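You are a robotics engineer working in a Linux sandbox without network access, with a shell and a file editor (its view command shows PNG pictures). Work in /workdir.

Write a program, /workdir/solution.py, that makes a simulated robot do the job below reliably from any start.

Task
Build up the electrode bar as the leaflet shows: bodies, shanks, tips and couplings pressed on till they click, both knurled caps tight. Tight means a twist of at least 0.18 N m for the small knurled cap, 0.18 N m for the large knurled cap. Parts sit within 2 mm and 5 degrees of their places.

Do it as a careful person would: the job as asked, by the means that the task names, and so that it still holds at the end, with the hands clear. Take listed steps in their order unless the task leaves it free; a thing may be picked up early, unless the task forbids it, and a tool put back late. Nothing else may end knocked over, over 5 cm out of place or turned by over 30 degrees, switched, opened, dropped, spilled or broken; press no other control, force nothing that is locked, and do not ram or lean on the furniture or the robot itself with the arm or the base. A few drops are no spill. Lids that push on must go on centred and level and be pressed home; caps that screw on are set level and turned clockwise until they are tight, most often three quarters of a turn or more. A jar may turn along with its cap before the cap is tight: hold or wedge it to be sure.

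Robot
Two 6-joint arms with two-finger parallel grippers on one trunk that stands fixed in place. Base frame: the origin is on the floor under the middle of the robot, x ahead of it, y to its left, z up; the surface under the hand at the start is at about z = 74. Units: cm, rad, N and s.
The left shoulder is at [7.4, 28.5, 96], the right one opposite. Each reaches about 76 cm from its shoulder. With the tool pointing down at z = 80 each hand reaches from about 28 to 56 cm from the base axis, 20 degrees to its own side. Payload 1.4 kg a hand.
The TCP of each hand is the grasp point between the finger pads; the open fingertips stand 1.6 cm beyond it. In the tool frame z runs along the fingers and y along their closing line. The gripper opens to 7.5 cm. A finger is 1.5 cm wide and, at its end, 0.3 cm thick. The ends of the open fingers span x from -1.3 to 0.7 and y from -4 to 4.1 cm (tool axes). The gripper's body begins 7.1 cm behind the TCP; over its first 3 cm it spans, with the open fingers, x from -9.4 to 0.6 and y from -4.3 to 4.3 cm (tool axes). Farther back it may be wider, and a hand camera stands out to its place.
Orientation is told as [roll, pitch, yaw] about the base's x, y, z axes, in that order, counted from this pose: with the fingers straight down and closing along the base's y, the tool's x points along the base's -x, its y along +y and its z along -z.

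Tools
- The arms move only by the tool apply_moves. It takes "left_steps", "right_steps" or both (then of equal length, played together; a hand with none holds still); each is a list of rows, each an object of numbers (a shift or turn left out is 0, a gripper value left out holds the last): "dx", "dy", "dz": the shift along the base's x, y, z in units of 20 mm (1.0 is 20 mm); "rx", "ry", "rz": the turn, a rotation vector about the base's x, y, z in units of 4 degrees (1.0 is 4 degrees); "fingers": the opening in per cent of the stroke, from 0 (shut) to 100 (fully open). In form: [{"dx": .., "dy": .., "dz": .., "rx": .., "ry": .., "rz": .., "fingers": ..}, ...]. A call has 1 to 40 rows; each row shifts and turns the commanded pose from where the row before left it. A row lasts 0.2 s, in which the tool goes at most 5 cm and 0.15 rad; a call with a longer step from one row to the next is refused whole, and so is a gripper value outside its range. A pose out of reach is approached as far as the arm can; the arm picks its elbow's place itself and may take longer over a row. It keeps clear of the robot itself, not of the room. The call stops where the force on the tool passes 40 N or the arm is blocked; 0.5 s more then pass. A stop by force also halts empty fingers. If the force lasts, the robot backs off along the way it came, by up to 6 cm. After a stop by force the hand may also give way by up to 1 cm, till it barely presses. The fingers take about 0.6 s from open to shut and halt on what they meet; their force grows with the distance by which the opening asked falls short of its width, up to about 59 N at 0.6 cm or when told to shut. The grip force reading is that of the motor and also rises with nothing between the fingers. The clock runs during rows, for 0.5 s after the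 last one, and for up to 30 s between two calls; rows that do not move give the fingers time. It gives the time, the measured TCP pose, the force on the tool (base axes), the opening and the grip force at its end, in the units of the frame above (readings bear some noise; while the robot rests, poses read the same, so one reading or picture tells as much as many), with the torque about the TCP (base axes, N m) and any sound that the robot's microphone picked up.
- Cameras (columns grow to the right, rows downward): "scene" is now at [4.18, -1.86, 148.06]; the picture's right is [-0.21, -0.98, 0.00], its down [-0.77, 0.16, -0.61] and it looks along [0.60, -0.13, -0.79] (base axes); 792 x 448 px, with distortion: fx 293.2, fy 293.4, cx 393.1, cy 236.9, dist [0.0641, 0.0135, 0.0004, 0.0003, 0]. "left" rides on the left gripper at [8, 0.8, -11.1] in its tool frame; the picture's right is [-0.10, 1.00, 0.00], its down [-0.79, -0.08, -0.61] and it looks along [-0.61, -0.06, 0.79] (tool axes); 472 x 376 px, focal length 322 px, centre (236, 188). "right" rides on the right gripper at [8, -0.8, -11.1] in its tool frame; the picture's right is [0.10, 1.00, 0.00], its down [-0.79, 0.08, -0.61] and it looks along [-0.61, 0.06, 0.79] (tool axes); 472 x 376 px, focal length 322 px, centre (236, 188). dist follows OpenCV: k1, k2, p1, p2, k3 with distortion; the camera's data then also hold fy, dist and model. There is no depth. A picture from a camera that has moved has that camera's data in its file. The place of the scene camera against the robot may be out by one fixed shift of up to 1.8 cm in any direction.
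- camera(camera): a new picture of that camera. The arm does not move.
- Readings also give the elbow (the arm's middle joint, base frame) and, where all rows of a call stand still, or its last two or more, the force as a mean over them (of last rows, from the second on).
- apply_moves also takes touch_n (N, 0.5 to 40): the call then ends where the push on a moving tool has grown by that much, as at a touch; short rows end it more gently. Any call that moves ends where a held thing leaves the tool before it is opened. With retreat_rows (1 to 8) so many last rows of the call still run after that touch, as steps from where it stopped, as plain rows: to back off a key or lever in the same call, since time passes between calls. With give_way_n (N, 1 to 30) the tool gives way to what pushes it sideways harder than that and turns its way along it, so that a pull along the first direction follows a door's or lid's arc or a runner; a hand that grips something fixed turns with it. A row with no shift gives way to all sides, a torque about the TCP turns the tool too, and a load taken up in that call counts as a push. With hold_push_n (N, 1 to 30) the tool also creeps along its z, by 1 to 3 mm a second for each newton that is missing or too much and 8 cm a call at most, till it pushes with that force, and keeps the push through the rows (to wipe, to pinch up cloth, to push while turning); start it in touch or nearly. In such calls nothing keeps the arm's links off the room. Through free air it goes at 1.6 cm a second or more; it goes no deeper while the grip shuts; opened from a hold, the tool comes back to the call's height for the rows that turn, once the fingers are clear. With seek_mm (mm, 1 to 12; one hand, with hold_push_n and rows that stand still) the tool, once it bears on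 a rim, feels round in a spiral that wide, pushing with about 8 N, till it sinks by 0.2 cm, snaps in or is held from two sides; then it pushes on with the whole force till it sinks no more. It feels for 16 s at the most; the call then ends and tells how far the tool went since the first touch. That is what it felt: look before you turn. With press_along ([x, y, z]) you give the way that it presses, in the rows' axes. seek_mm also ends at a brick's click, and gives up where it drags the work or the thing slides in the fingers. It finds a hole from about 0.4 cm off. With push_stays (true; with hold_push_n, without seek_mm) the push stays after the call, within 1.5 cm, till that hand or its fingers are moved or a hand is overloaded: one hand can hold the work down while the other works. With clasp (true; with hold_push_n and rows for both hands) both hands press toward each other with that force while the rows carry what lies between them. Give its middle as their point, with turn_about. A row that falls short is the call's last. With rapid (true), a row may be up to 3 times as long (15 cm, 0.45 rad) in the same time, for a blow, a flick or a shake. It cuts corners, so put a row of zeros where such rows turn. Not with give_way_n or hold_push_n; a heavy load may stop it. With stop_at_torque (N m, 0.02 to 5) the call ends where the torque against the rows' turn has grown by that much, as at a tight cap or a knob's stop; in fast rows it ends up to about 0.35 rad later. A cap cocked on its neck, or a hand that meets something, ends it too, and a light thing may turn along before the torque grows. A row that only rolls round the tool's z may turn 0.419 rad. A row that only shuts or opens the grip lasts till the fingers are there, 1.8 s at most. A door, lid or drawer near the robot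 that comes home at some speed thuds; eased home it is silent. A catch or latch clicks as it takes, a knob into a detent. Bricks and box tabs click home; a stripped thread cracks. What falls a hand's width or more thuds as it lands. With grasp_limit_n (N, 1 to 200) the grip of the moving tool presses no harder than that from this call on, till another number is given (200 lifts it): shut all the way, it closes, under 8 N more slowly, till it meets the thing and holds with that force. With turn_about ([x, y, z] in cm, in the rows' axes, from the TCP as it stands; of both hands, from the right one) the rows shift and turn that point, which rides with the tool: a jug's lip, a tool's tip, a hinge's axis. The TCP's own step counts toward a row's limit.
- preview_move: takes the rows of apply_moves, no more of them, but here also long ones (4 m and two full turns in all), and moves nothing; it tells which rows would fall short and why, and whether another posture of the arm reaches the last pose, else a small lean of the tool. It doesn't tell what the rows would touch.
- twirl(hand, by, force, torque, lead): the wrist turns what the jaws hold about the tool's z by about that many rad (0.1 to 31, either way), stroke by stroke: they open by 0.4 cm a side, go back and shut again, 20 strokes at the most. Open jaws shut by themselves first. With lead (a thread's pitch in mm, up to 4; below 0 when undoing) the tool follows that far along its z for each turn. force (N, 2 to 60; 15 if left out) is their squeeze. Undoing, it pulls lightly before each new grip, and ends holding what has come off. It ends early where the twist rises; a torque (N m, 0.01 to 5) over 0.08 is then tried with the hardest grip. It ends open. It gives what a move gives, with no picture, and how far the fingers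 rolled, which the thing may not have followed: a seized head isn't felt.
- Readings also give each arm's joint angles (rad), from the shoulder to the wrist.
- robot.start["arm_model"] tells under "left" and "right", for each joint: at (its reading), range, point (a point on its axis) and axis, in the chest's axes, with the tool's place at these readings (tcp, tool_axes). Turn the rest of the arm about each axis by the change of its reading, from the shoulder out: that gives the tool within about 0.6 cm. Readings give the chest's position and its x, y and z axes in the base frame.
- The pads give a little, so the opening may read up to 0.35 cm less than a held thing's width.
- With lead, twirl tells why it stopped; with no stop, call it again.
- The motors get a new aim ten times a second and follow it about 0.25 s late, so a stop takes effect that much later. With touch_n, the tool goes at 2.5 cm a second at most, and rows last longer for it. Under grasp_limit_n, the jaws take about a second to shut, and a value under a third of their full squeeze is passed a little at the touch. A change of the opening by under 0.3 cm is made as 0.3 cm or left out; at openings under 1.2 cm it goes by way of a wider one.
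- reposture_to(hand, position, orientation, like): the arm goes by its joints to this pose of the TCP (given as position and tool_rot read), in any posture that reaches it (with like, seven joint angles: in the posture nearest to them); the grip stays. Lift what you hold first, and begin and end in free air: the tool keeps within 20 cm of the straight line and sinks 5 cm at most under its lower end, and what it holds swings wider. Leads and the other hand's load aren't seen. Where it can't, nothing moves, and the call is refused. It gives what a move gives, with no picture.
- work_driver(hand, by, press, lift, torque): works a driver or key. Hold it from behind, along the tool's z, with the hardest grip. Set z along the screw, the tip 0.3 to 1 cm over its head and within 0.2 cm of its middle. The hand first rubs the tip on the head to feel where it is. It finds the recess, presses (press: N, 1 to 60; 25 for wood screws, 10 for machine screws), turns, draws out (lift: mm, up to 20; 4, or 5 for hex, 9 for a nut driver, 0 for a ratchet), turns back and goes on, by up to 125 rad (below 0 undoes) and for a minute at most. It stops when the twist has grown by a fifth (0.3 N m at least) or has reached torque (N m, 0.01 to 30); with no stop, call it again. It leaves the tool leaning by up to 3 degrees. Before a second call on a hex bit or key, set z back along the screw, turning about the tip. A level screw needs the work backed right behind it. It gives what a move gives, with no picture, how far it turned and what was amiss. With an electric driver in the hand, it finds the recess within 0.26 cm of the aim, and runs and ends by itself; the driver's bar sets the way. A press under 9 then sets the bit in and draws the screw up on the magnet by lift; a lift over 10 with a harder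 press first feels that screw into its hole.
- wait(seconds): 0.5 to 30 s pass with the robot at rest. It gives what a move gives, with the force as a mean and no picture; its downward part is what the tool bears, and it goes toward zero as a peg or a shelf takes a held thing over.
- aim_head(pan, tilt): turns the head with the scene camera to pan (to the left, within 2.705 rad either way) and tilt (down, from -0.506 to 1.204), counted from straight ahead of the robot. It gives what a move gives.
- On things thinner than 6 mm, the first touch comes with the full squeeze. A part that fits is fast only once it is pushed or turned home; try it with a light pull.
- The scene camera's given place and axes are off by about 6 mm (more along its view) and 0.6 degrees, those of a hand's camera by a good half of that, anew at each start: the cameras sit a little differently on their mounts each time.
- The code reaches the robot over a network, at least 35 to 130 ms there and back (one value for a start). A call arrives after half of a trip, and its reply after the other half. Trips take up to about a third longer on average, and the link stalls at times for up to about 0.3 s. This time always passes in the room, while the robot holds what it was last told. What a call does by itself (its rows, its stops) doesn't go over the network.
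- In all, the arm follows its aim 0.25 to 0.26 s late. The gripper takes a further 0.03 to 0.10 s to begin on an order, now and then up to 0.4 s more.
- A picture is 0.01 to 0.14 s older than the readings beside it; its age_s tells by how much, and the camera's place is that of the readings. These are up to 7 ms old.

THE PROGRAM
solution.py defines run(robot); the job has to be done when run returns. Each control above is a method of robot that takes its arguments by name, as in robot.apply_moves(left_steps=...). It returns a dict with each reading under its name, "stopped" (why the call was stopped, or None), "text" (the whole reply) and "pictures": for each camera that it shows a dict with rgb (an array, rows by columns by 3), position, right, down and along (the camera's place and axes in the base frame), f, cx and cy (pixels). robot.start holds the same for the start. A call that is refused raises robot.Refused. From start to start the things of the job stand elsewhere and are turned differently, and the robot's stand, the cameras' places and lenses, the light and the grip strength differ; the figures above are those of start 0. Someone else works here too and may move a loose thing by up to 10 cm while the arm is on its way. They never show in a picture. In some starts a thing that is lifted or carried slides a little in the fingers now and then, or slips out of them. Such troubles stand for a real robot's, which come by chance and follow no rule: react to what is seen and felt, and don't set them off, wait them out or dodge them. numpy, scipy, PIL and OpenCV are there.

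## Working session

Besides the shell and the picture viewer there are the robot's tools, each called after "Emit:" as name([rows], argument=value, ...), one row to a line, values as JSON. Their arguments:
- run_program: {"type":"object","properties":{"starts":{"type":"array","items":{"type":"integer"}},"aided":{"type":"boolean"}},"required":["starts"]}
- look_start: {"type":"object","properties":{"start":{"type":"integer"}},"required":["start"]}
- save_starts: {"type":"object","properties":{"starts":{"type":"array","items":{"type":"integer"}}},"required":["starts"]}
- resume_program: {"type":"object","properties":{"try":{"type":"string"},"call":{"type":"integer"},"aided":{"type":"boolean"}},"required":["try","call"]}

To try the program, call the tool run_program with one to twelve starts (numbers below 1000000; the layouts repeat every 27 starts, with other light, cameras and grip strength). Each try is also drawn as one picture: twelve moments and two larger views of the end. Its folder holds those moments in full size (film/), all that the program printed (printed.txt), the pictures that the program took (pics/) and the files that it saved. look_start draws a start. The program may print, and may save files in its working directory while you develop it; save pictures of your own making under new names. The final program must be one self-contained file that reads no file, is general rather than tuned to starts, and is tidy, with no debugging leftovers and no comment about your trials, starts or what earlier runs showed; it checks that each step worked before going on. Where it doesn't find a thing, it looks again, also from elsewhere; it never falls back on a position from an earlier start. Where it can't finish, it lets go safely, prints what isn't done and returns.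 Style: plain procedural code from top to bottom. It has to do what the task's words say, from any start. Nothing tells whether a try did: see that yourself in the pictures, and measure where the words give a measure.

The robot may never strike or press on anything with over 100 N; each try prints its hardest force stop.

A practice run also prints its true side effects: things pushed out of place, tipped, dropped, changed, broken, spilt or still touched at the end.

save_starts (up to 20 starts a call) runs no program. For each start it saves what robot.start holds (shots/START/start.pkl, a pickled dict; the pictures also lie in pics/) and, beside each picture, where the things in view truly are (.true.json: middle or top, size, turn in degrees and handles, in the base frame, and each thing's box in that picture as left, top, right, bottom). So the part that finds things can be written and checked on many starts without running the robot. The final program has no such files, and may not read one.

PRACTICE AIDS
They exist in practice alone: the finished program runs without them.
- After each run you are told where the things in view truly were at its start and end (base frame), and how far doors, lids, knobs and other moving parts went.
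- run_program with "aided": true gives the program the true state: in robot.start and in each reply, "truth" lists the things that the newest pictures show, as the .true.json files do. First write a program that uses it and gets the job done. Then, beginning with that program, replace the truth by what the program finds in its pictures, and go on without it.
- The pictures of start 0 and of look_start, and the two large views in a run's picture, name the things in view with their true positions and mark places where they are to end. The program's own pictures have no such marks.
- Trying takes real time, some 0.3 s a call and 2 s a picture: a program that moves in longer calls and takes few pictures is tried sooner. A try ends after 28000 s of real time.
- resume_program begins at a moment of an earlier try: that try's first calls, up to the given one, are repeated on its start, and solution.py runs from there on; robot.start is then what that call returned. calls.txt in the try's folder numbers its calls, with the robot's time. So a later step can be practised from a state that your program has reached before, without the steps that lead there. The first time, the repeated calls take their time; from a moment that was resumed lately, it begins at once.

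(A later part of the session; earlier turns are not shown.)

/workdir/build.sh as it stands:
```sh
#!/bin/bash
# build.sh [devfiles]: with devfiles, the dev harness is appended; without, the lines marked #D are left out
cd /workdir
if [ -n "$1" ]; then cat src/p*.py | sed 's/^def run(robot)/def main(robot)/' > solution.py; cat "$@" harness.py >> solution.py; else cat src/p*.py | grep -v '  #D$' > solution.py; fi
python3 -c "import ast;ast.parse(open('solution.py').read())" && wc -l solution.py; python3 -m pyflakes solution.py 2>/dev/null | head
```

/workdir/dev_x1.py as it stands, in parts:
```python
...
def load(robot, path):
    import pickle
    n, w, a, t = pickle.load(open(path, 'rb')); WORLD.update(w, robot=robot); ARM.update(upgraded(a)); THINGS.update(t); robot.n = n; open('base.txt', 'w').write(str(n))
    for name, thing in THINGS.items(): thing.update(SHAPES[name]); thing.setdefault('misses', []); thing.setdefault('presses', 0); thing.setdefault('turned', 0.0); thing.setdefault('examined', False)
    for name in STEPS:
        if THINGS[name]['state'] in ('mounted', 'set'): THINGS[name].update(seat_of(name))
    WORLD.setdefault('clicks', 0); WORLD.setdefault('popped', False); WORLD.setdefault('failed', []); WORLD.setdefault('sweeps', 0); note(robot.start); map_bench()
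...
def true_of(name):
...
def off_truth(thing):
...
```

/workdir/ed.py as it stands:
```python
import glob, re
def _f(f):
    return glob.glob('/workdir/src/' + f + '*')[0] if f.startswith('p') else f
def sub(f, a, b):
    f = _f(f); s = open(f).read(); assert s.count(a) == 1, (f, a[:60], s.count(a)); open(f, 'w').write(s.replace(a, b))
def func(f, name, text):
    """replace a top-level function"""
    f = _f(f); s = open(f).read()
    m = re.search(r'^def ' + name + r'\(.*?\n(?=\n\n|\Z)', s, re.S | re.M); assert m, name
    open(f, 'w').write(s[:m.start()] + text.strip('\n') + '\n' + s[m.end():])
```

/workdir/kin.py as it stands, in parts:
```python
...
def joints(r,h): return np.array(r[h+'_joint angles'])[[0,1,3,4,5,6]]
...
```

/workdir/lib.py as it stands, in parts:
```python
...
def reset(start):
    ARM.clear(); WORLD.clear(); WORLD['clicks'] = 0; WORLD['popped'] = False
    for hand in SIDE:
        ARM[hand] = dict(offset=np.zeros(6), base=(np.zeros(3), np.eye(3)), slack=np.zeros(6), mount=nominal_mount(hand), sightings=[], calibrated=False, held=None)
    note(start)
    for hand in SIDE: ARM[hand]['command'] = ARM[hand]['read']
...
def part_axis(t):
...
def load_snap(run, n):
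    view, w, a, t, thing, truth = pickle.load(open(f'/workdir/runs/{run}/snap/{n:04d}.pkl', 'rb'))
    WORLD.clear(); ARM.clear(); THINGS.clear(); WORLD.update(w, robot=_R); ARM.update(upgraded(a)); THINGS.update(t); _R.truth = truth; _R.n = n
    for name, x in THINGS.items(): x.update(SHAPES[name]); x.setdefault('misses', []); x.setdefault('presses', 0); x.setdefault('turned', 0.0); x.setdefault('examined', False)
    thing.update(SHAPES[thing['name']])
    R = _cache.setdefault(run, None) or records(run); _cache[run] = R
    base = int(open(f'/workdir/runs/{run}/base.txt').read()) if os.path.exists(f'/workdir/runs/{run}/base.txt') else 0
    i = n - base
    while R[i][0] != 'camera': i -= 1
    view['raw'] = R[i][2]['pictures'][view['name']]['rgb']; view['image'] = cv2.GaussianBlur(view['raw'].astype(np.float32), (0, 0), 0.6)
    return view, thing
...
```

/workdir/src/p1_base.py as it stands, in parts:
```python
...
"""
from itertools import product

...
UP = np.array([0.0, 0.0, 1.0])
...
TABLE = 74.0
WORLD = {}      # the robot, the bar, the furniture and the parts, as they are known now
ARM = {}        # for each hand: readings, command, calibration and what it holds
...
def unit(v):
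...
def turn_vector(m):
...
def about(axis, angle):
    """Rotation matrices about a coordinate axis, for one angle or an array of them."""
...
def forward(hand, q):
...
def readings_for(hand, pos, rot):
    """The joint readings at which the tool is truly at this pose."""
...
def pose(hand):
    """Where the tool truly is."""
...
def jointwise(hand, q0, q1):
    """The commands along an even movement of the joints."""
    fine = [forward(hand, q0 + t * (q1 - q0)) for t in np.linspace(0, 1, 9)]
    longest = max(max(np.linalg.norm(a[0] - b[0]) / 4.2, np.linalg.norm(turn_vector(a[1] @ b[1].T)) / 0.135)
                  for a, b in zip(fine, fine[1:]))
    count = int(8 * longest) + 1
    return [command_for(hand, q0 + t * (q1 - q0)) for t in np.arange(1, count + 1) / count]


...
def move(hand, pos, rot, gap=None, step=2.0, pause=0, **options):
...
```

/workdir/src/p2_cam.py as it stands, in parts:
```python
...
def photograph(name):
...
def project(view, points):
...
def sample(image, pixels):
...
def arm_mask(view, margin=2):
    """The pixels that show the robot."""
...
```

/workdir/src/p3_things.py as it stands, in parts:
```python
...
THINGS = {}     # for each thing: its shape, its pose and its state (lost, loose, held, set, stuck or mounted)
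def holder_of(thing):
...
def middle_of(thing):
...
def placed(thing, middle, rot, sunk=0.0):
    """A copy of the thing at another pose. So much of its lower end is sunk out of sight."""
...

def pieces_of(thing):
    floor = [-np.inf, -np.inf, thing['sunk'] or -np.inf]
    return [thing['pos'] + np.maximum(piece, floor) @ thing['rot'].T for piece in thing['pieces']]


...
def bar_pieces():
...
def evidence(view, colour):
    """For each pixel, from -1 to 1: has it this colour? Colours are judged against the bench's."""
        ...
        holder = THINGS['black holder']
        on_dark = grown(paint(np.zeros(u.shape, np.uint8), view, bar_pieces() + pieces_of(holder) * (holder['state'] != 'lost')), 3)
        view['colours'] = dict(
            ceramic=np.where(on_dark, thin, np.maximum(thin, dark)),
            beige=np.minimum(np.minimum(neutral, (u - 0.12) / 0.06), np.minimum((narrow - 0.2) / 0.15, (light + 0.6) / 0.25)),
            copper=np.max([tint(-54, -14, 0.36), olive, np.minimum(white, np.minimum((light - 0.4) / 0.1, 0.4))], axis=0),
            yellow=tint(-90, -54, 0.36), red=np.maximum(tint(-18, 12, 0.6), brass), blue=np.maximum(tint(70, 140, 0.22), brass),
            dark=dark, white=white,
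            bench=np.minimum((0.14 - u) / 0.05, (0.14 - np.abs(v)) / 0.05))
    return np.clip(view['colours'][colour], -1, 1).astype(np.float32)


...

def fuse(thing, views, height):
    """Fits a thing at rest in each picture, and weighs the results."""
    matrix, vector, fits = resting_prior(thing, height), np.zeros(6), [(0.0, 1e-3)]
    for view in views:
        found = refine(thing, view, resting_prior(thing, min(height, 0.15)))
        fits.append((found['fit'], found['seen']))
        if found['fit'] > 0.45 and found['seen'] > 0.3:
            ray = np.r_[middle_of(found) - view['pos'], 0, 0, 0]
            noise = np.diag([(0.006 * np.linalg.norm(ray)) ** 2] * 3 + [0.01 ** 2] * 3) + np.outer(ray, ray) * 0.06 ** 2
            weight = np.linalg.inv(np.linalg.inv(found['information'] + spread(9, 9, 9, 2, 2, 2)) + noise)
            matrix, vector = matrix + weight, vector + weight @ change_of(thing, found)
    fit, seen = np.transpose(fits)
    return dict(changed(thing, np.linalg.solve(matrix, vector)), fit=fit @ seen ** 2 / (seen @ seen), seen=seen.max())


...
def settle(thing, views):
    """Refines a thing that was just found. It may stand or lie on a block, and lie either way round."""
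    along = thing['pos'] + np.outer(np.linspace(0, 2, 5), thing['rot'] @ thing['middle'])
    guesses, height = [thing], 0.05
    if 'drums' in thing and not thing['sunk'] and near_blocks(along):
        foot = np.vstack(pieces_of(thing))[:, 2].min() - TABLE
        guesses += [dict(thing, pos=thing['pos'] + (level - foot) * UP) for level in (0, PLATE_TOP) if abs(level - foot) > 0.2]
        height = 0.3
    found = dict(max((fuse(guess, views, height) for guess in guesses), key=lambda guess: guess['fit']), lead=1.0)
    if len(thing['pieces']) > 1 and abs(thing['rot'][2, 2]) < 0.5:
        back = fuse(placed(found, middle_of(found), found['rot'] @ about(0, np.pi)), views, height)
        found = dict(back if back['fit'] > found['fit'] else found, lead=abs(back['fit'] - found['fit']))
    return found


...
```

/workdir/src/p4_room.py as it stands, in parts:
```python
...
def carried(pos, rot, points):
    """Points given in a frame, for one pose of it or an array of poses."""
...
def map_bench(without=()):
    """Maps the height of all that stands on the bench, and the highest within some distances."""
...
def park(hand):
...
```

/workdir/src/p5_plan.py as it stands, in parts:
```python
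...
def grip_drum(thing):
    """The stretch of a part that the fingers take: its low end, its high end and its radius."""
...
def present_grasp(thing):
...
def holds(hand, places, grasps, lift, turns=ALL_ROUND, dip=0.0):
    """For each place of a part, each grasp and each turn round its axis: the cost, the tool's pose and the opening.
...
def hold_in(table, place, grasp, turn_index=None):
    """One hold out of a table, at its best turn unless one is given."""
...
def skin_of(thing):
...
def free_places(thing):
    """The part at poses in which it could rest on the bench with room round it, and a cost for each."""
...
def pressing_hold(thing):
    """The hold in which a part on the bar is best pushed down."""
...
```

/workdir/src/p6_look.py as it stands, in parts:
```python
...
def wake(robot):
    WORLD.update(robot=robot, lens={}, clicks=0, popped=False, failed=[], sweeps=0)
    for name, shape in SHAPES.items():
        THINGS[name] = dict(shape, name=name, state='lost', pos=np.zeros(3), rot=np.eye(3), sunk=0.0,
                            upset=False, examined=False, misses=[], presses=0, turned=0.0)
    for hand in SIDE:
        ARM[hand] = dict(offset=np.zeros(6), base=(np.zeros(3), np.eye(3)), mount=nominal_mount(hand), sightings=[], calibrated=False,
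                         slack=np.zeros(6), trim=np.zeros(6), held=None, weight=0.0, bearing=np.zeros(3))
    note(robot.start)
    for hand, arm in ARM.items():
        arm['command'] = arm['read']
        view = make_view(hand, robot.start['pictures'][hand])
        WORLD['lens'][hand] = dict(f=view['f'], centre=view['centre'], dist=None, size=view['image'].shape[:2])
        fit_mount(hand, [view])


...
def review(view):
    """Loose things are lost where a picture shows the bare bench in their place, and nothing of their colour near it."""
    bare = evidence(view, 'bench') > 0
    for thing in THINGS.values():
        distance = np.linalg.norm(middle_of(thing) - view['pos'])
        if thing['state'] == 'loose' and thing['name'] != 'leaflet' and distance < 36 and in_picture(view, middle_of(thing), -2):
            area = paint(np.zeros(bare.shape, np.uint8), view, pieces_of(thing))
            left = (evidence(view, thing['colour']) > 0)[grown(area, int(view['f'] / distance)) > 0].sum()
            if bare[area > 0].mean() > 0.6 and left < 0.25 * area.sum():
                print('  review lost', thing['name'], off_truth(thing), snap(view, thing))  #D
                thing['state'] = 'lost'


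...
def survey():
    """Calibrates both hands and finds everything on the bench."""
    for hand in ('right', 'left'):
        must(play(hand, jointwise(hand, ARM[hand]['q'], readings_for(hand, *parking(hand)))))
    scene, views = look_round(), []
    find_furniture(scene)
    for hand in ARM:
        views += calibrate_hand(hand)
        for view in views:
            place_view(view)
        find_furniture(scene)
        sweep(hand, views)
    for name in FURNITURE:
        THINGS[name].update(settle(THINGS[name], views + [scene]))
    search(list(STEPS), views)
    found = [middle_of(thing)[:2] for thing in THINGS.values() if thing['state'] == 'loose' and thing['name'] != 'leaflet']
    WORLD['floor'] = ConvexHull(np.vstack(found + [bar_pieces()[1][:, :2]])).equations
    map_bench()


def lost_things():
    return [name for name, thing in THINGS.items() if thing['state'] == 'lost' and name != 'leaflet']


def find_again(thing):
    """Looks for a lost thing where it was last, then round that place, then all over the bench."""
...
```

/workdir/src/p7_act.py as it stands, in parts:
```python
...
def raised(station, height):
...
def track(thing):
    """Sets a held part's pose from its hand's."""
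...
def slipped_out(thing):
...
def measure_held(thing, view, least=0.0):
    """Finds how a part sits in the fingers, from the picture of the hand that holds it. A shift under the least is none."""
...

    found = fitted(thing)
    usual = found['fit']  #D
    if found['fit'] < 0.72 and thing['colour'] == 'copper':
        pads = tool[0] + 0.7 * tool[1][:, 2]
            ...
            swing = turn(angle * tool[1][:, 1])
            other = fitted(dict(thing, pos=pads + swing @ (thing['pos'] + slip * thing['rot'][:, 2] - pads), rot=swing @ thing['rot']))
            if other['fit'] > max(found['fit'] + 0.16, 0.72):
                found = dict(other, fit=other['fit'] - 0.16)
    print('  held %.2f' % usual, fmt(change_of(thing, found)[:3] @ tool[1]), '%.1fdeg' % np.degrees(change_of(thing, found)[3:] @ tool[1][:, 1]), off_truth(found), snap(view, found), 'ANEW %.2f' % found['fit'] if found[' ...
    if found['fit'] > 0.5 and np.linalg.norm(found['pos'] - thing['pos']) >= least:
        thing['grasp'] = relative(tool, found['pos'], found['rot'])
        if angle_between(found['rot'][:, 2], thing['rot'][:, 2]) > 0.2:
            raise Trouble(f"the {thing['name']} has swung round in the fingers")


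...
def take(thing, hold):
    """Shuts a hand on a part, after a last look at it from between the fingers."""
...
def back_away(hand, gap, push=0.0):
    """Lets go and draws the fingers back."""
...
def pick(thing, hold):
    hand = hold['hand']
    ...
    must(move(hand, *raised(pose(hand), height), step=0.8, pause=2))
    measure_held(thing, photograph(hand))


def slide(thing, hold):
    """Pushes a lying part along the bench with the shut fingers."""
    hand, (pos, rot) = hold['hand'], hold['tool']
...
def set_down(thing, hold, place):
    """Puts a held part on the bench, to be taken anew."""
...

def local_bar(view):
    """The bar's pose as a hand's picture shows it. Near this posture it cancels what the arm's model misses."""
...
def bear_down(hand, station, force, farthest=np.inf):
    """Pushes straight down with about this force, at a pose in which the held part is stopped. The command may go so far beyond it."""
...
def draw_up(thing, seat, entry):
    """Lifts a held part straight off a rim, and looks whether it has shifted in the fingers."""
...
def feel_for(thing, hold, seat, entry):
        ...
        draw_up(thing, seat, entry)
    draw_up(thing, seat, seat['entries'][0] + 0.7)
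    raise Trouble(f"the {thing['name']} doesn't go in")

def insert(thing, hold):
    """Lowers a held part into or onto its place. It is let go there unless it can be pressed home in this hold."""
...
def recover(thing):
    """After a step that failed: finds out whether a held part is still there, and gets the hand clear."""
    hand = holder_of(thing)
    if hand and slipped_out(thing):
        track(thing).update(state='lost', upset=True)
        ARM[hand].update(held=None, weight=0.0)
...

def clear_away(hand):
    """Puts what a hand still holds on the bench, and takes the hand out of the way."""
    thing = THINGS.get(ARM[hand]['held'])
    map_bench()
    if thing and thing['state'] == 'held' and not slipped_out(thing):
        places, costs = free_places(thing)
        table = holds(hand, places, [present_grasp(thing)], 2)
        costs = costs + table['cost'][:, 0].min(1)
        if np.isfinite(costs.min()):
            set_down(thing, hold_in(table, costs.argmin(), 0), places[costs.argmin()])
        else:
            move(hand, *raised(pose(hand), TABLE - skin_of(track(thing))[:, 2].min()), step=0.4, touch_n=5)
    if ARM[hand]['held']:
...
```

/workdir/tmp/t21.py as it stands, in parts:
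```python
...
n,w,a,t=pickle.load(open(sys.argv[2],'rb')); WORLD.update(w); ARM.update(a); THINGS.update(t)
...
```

View /workdir/tmp/m.png

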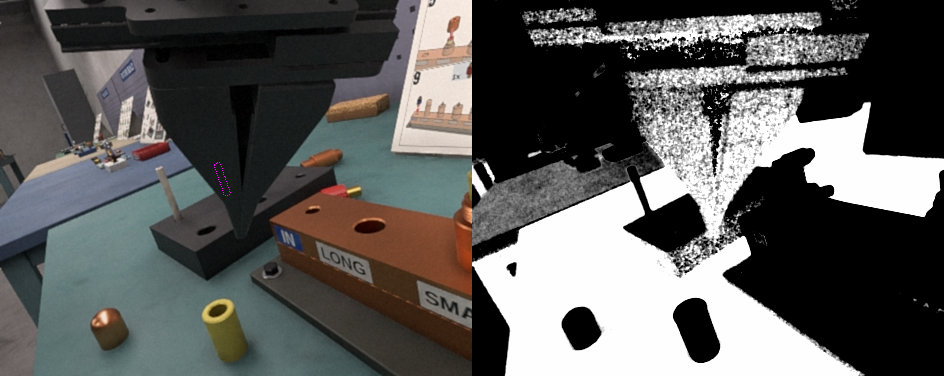

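```bash
cd /workdir && cat > tmp/e2.py <<'E'
import sys; sys.path.insert(0,'/workdir')
from ed import *
# gentle carry
sub('p1', '''    """The commands along an even movement of the joints."""
    fine = [forward(hand, q0 + t * (q1 - q0)) for t in np.linspace(0, 1, 9)]
    longest = max(max(np.linalg.norm(a[0] - b[0]) / 4.2, np.linalg.norm(turn_vector(a[1] @ b[1].T)) / 0.135)''',
'''    """The commands along an even movement of the joints. A part is carried gently."""
    fine = [forward(hand, q0 + t * (q1 - q0)) for t in np.linspace(0, 1, 9)]
    pace = 1.1 if ARM[hand]['held'] else 4.2
    longest = max(max(np.linalg.norm(a[0] - b[0]) / pace, np.linalg.norm(turn_vector(a[1] @ b[1].T)) / 0.135)''')
# cap direction
sub('p3', '''def fuse(thing, views, height):''', '''def facing(thing, view):
    """From 1 where the camera looks straight at a part's top, to -1 where it looks at its foot."""
    return unit(view['pos'] - middle_of(thing)) @ thing['rot'][:, 2]


def wrong_end(thing, view):
    """Whether a picture shows a fallen cap's mouth, which is deep red inside, where its top should be, or the reverse."""
    if not (thing['upset'] and 'cap' in thing['name'] and abs(facing(thing, view)) > 0.65):
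        return False
    top = facing(thing, view) > 0
    ring = carried(thing['pos'], thing['rot'], 0.55 * thing['pieces'][0][:20] + top * thing['length'] * UP)
    red, green, _ = np.log(sample(view['image'], project(view, ring)[None])[0] + 10).T
    return np.median(red - green) > 0.68 if top else np.median(red - green) < 0.55


def fuse(thing, views, height):''')
sub('p3', "        fits.append((found['fit'], found['seen']))", "        fits.append((found['fit'] * (1 - 0.5 * wrong_end(found, view)), found['seen']))")
sub('p3', "    if len(thing['pieces']) > 1 and abs(thing['rot'][2, 2]) < 0.5:",
 "    if abs(thing['rot'][2, 2]) < 0.5 and thing['colour'] in ('copper', 'ceramic', 'red', 'blue') or thing['upset'] and 'cap' in thing['name']:")
sub('p3', "back = fuse(placed(found, middle_of(found), found['rot'] @ about(0, np.pi)), views, height)", "back = fuse(end_for_end(found), views, height)")
sub('p3', '''def pieces_of(thing):''', '''def end_for_end(thing):
    return placed(thing, middle_of(thing), thing['rot'] @ about(0, np.pi))


def pieces_of(thing):''')
sub('p7', '''            if other['fit'] > max(found['fit'] + 0.16, 0.72):
''', '''            if other['fit'] > max(found['fit'] + 0.16, 0.72) and (angle == 0 or abs(facing(other, view)) < 0.97):
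''')
sub('p7', '''    if found['fit'] > 0.5 and np.linalg.norm(found['pos'] - thing['pos']) >= least:
''', '''    if found['fit'] > 0.7 and wrong_end(found, view):
        found = end_for_end(found)
    if found['fit'] > 0.5 and np.linalg.norm(found['pos'] - thing['pos']) >= least:
''')
sub('p7', """f"the {thing['name']} has swung round in the fingers")""", """f"the {thing['name']} sits another way in the fingers")""")
# put aside
sub('p7', '''def local_bar(view):''', '''def put_aside(thing):
    """Puts a held part on a free place, if its hand gets to one."""
    map_bench()
    places, costs = free_places(thing)
    table = holds(holder_of(thing), places, [present_grasp(thing)], 2)
    costs = costs + table['cost'][:, 0].min(1)
    if np.isfinite(costs.min()):
        set_down(thing, hold_in(table, costs.argmin(), 0), places[costs.argmin()])
        thing['upset'] = True


def local_bar(view):''')
func('p7', 'clear_away', '''def clear_away(hand):
    """Puts what a hand still holds on the bench, and takes the hand out of the way."""
    thing = THINGS.get(ARM[hand]['held'])
    map_bench()
    if thing and thing['state'] == 'held' and not slipped_out(thing):
        put_aside(thing)
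        if holder_of(thing):
            move(hand, *raised(pose(hand), TABLE - skin_of(track(thing))[:, 2].min()), step=0.4, touch_n=5)
    if ARM[hand]['held']:
        back_away(hand, ARM[hand]['gap'] + 1.2)
    park(hand)
''')
sub('p7', '''    draw_up(thing, seat, seat['entries'][0] + 0.7)
''', '''    thing['misfits'] += 1
    draw_up(thing, seat, seat['entries'][0] + 0.7)
''')
sub('p7', '''        measure_held(thing, photograph(hand))
    for hand, arm in ARM.items():''', '''        measure_held(thing, photograph(hand))
        if thing['misfits'] > 1:
            thing['misfits'] = 0
            put_aside(thing)
    for hand, arm in ARM.items():''')
sub('p7', '''and gets the hand clear."""''', '''and gets the hand clear.

    A part that twice didn't go in is put down, to be looked at and taken anew.
    """''')
sub('p6', "misses=[], presses=0, turned=0.0)", "misses=[], misfits=0, presses=0, turned=0.0)")
sub('p6', "    bare = evidence(view, 'bench') > 0\n", "    bare = (evidence(view, 'bench') > 0) & (arm_mask(view) == 0)\n")
sub('p3', "bench=np.minimum((0.14 - u) / 0.05, (0.14 - np.abs(v)) / 0.05))", "bench=np.min([0.14 - u, 0.14 - np.abs(v), light + 1.0], axis=0) / 0.05)")
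E
python3 tmp/e2.py; grep -n "'bench'" src/*; grep -n "def sample" -A4 src/p2_cam.py; sed -i "s/thing.setdefault('presses', 0);/thing.setdefault('presses', 0); thing.setdefault('misfits', 0);/; s/x.setdefault('presses', 0);/x.setdefault('presses', 0); x.setdefault('misfits', 0);/" dev_x1.py lib.py
```

```text
src/p6_look.py:101:    bare = (evidence(view, 'bench') > 0) & (arm_mask(view) == 0)
61:def sample(image, pixels):
62-    grid = pixels.reshape(len(pixels), -1, 2).astype(np.float32)
63-    values = cv2.remap(image, grid[..., 0], grid[..., 1], cv2.INTER_LINEAR, borderMode=cv2.BORDER_REPLICATE)
64-    return values.reshape(pixels.shape[:-1] + image.shape[2:])
65-
```

```bash
cd /workdir && cat > tmp/e3.py <<'E'
import sys; sys.path.insert(0,'/workdir')
from ed import *
sub('p6', '''    WORLD['floor'] = ConvexHull(np.vstack(found + [bar_pieces()[1][:, :2]])).equations
    map_bench()
''', '''    WORLD['floor'] = ConvexHull(np.vstack(found + [bar_pieces()[1][:, :2]])).equations
    for thing in map(THINGS.get, lost_things()):
        with suppress(Trouble):
            if thing['state'] == 'lost':
                find_again(thing)
    map_bench()
''')
sub('p1', "from itertools import", "from contextlib import suppress\nfrom itertools import")
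E
python3 tmp/e3.py; head -20 src/p1_base.py; cat > tmp/flip.py <<'E'
import sys; sys.path.insert(0,'/workdir')
from lib import *
for run,ns in (('047_start59',(362,380,386,412,416)),('047_start62',(917,936,958)),('047_start31',(661,)),('037_start42',(489,))):
  for n in ns:
    try: view, th = load_snap(run,n)
    except Exception as e: print(run,n,'-'); continue
    th['upset']=True; th.setdefault('misses',[])
    u=min(true_of(th['name']),key=lambda u:np.linalg.norm(u['centre']-middle_of(th)))
    for g in (th, end_for_end(th)):
        f=settle(g,[view]); print(run,n,th['name'],'facing %.2f fit %.2f lead %.2f dir %.2f'%(facing(f,view),f['fit'],f['lead'],f['rot'][:,2]@part_axis(u)))
for n in (422,427,436):
    view, th = load_snap('047_start59',n); th['upset']=True; print(n, wrong_end(th,view), wrong_end(end_for_end(th),view))
E
python3 tmp/flip.py; grep -h "examine" runs/047_start31/out.txt | sed -n 9,16p;  grep -h -A8 "held thing left" runs/037_start42/out.txt | grep examine
```

```text
"""Builds up the electrode bar: bodies, bushes, pins, caps, tubes, shanks, tips and couplings.

Lengths are in cm and angles in rad. A pose is a pair (position, rotation matrix) in the base frame.
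"""
from contextlib import suppress
from itertools import product

import cv2
import numpy as np
from scipy.spatial import ConvexHull
from scipy.spatial.transform import Rotation

# ---------------------------------------------------------------------------------------------- the robot

SIDE = {'left': 1.0, 'right': -1.0}
OTHER = {'left': 'right', 'right': 'left'}
UP = np.array([0.0, 0.0, 1.0])
TOOL_DOWN = np.diag([-1.0, 1.0, -1.0])
JOINT_LOW = np.array([-2.583, -1.535, 0.035, -1.535, 0.035, -2.059])
JOINT_HIGH = np.array([3.019, 2.059, 3.054, 1.535, 3.106, 2.059])
047_start59 362 small cap facing 0.97 fit 0.79 lead 0.38 dir 1.00
047_start59 362 small cap facing 0.97 fit 0.79 lead 0.38 dir 1.00
047_start59 380 small cap facing -0.33 fit 0.98 lead 0.04 dir -0.00
047_start59 380 small cap facing -0.33 fit 0.98 lead 0.04 dir -0.00
047_start59 386 small cap facing -0.17 fit 0.99 lead 0.08 dir 0.02
047_start59 386 small cap facing -0.17 fit 0.97 lead 0.07 dir 0.02
047_start59 412 small cap facing -0.21 fit 0.90 lead 0.01 dir 0.02
047_start59 412 small cap facing -0.21 fit 0.90 lead 0.01 dir 0.02
047_start59 416 small cap facing -0.85 fit 0.91 lead 0.45 dir -0.02
047_start59 416 small cap facing -0.85 fit 0.91 lead 0.45 dir -0.02
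047_start62 917 first tip facing 0.32 fit 0.91 lead 0.27 dir 0.04
047_start62 917 first tip facing 0.33 fit 0.88 lead 0.25 dir 0.06
047_start62 936 first tip facing -0.08 fit 1.00 lead 0.38 dir -0.02
047_start62 936 first tip facing -0.08 fit 1.00 lead 0.40 dir -0.02
047_start62 958 first tip facing -0.37 fit 1.00 lead 0.21 dir -0.00
047_start62 958 first tip facing -0.37 fit 1.00 lead 0.21 dir -0.00
047_start31 661 large cap facing 0.90 fit 0.89 lead 0.47 dir 1.00
047_start31 661 large cap facing 0.90 fit 0.90 lead 0.48 dir 1.00
037_start42 489 -
422 True False
427 True False
436 True False
  examine (38.3 -14.7 75.4) fit 0.92 seen 1.00 lead 1.00 T[0.02 -0.13 -0.01 t0/0] #645
  examine (38.2 -14.5 75.4) fit 0.89 seen 0.95 lead 1.00 T[0.05 -0.14 0.00 t0/0] #661
  examine (43.0 27.8 78.5) fit 0.70 seen 1.00 lead 1.00 T[-0.03 0.19 -0.01 t0/0] #807
  examine (48.7 27.8 77.5) fit 0.71 seen 1.00 lead 1.00 T[-0.32 0.11 -0.00 t0/0] #837
  examine (36.5 24.7 74.9) fit 0.96 seen 0.94 lead 0.24 T[-0.15 0.02 -0.17 t90/90] #875
  examine (36.4 24.7 75.1) fit 0.98 seen 1.00 lead 0.19 T[-0.19 -0.02 -0.05 t90/90] #878
  examine (35.5 -12.0 75.1) fit 0.99 seen 1.00 lead 0.17 T[-0.01 -0.07 -0.03 t90/90] #903
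  examine (55.3 9.83 75.1) fit 0.92 seen 0.82 lead 0.34 T[-0.02 0.03 -0.03 t90/90] #945
  examine (40.6 -8.42 75.4) fit 0.96 seen 1.00 lead 1.00 T[0.02 0.08 0.00 t0/0] #490
```

```bash
cd /workdir && cat >> dev_x1.py <<'E'
def square_up(thing):
    u = min(true_of(thing['name']), key=lambda u: np.linalg.norm(u['centre'] - middle_of(thing)))
    if u['tilt'] < 2: return
    take(thing, pressing_hold(thing)); hand = holder_of(thing); station = pose(hand)
    for force in (10, 18): bear_down(hand, station, force)
    ARM[hand]['q'] = readings_for(hand, *station)
    back_away(hand, 2 * grip_drum(thing)[2] + 1.2, 2.0); photograph(hand)
    print('  SQUARED', u['tilt'], off_truth(thing))
E
python3 - <<'E'
import sys; sys.path.insert(0,'/workdir')
from ed import *
sub('p7', "    WORLD['popped'] = False\n", "    WORLD['popped'] = False\n    if 'tip' in thing['name']: square_up(thing)  #D\n")
E
./build.sh dev_x1.py
```

```text
2413 solution.py
```

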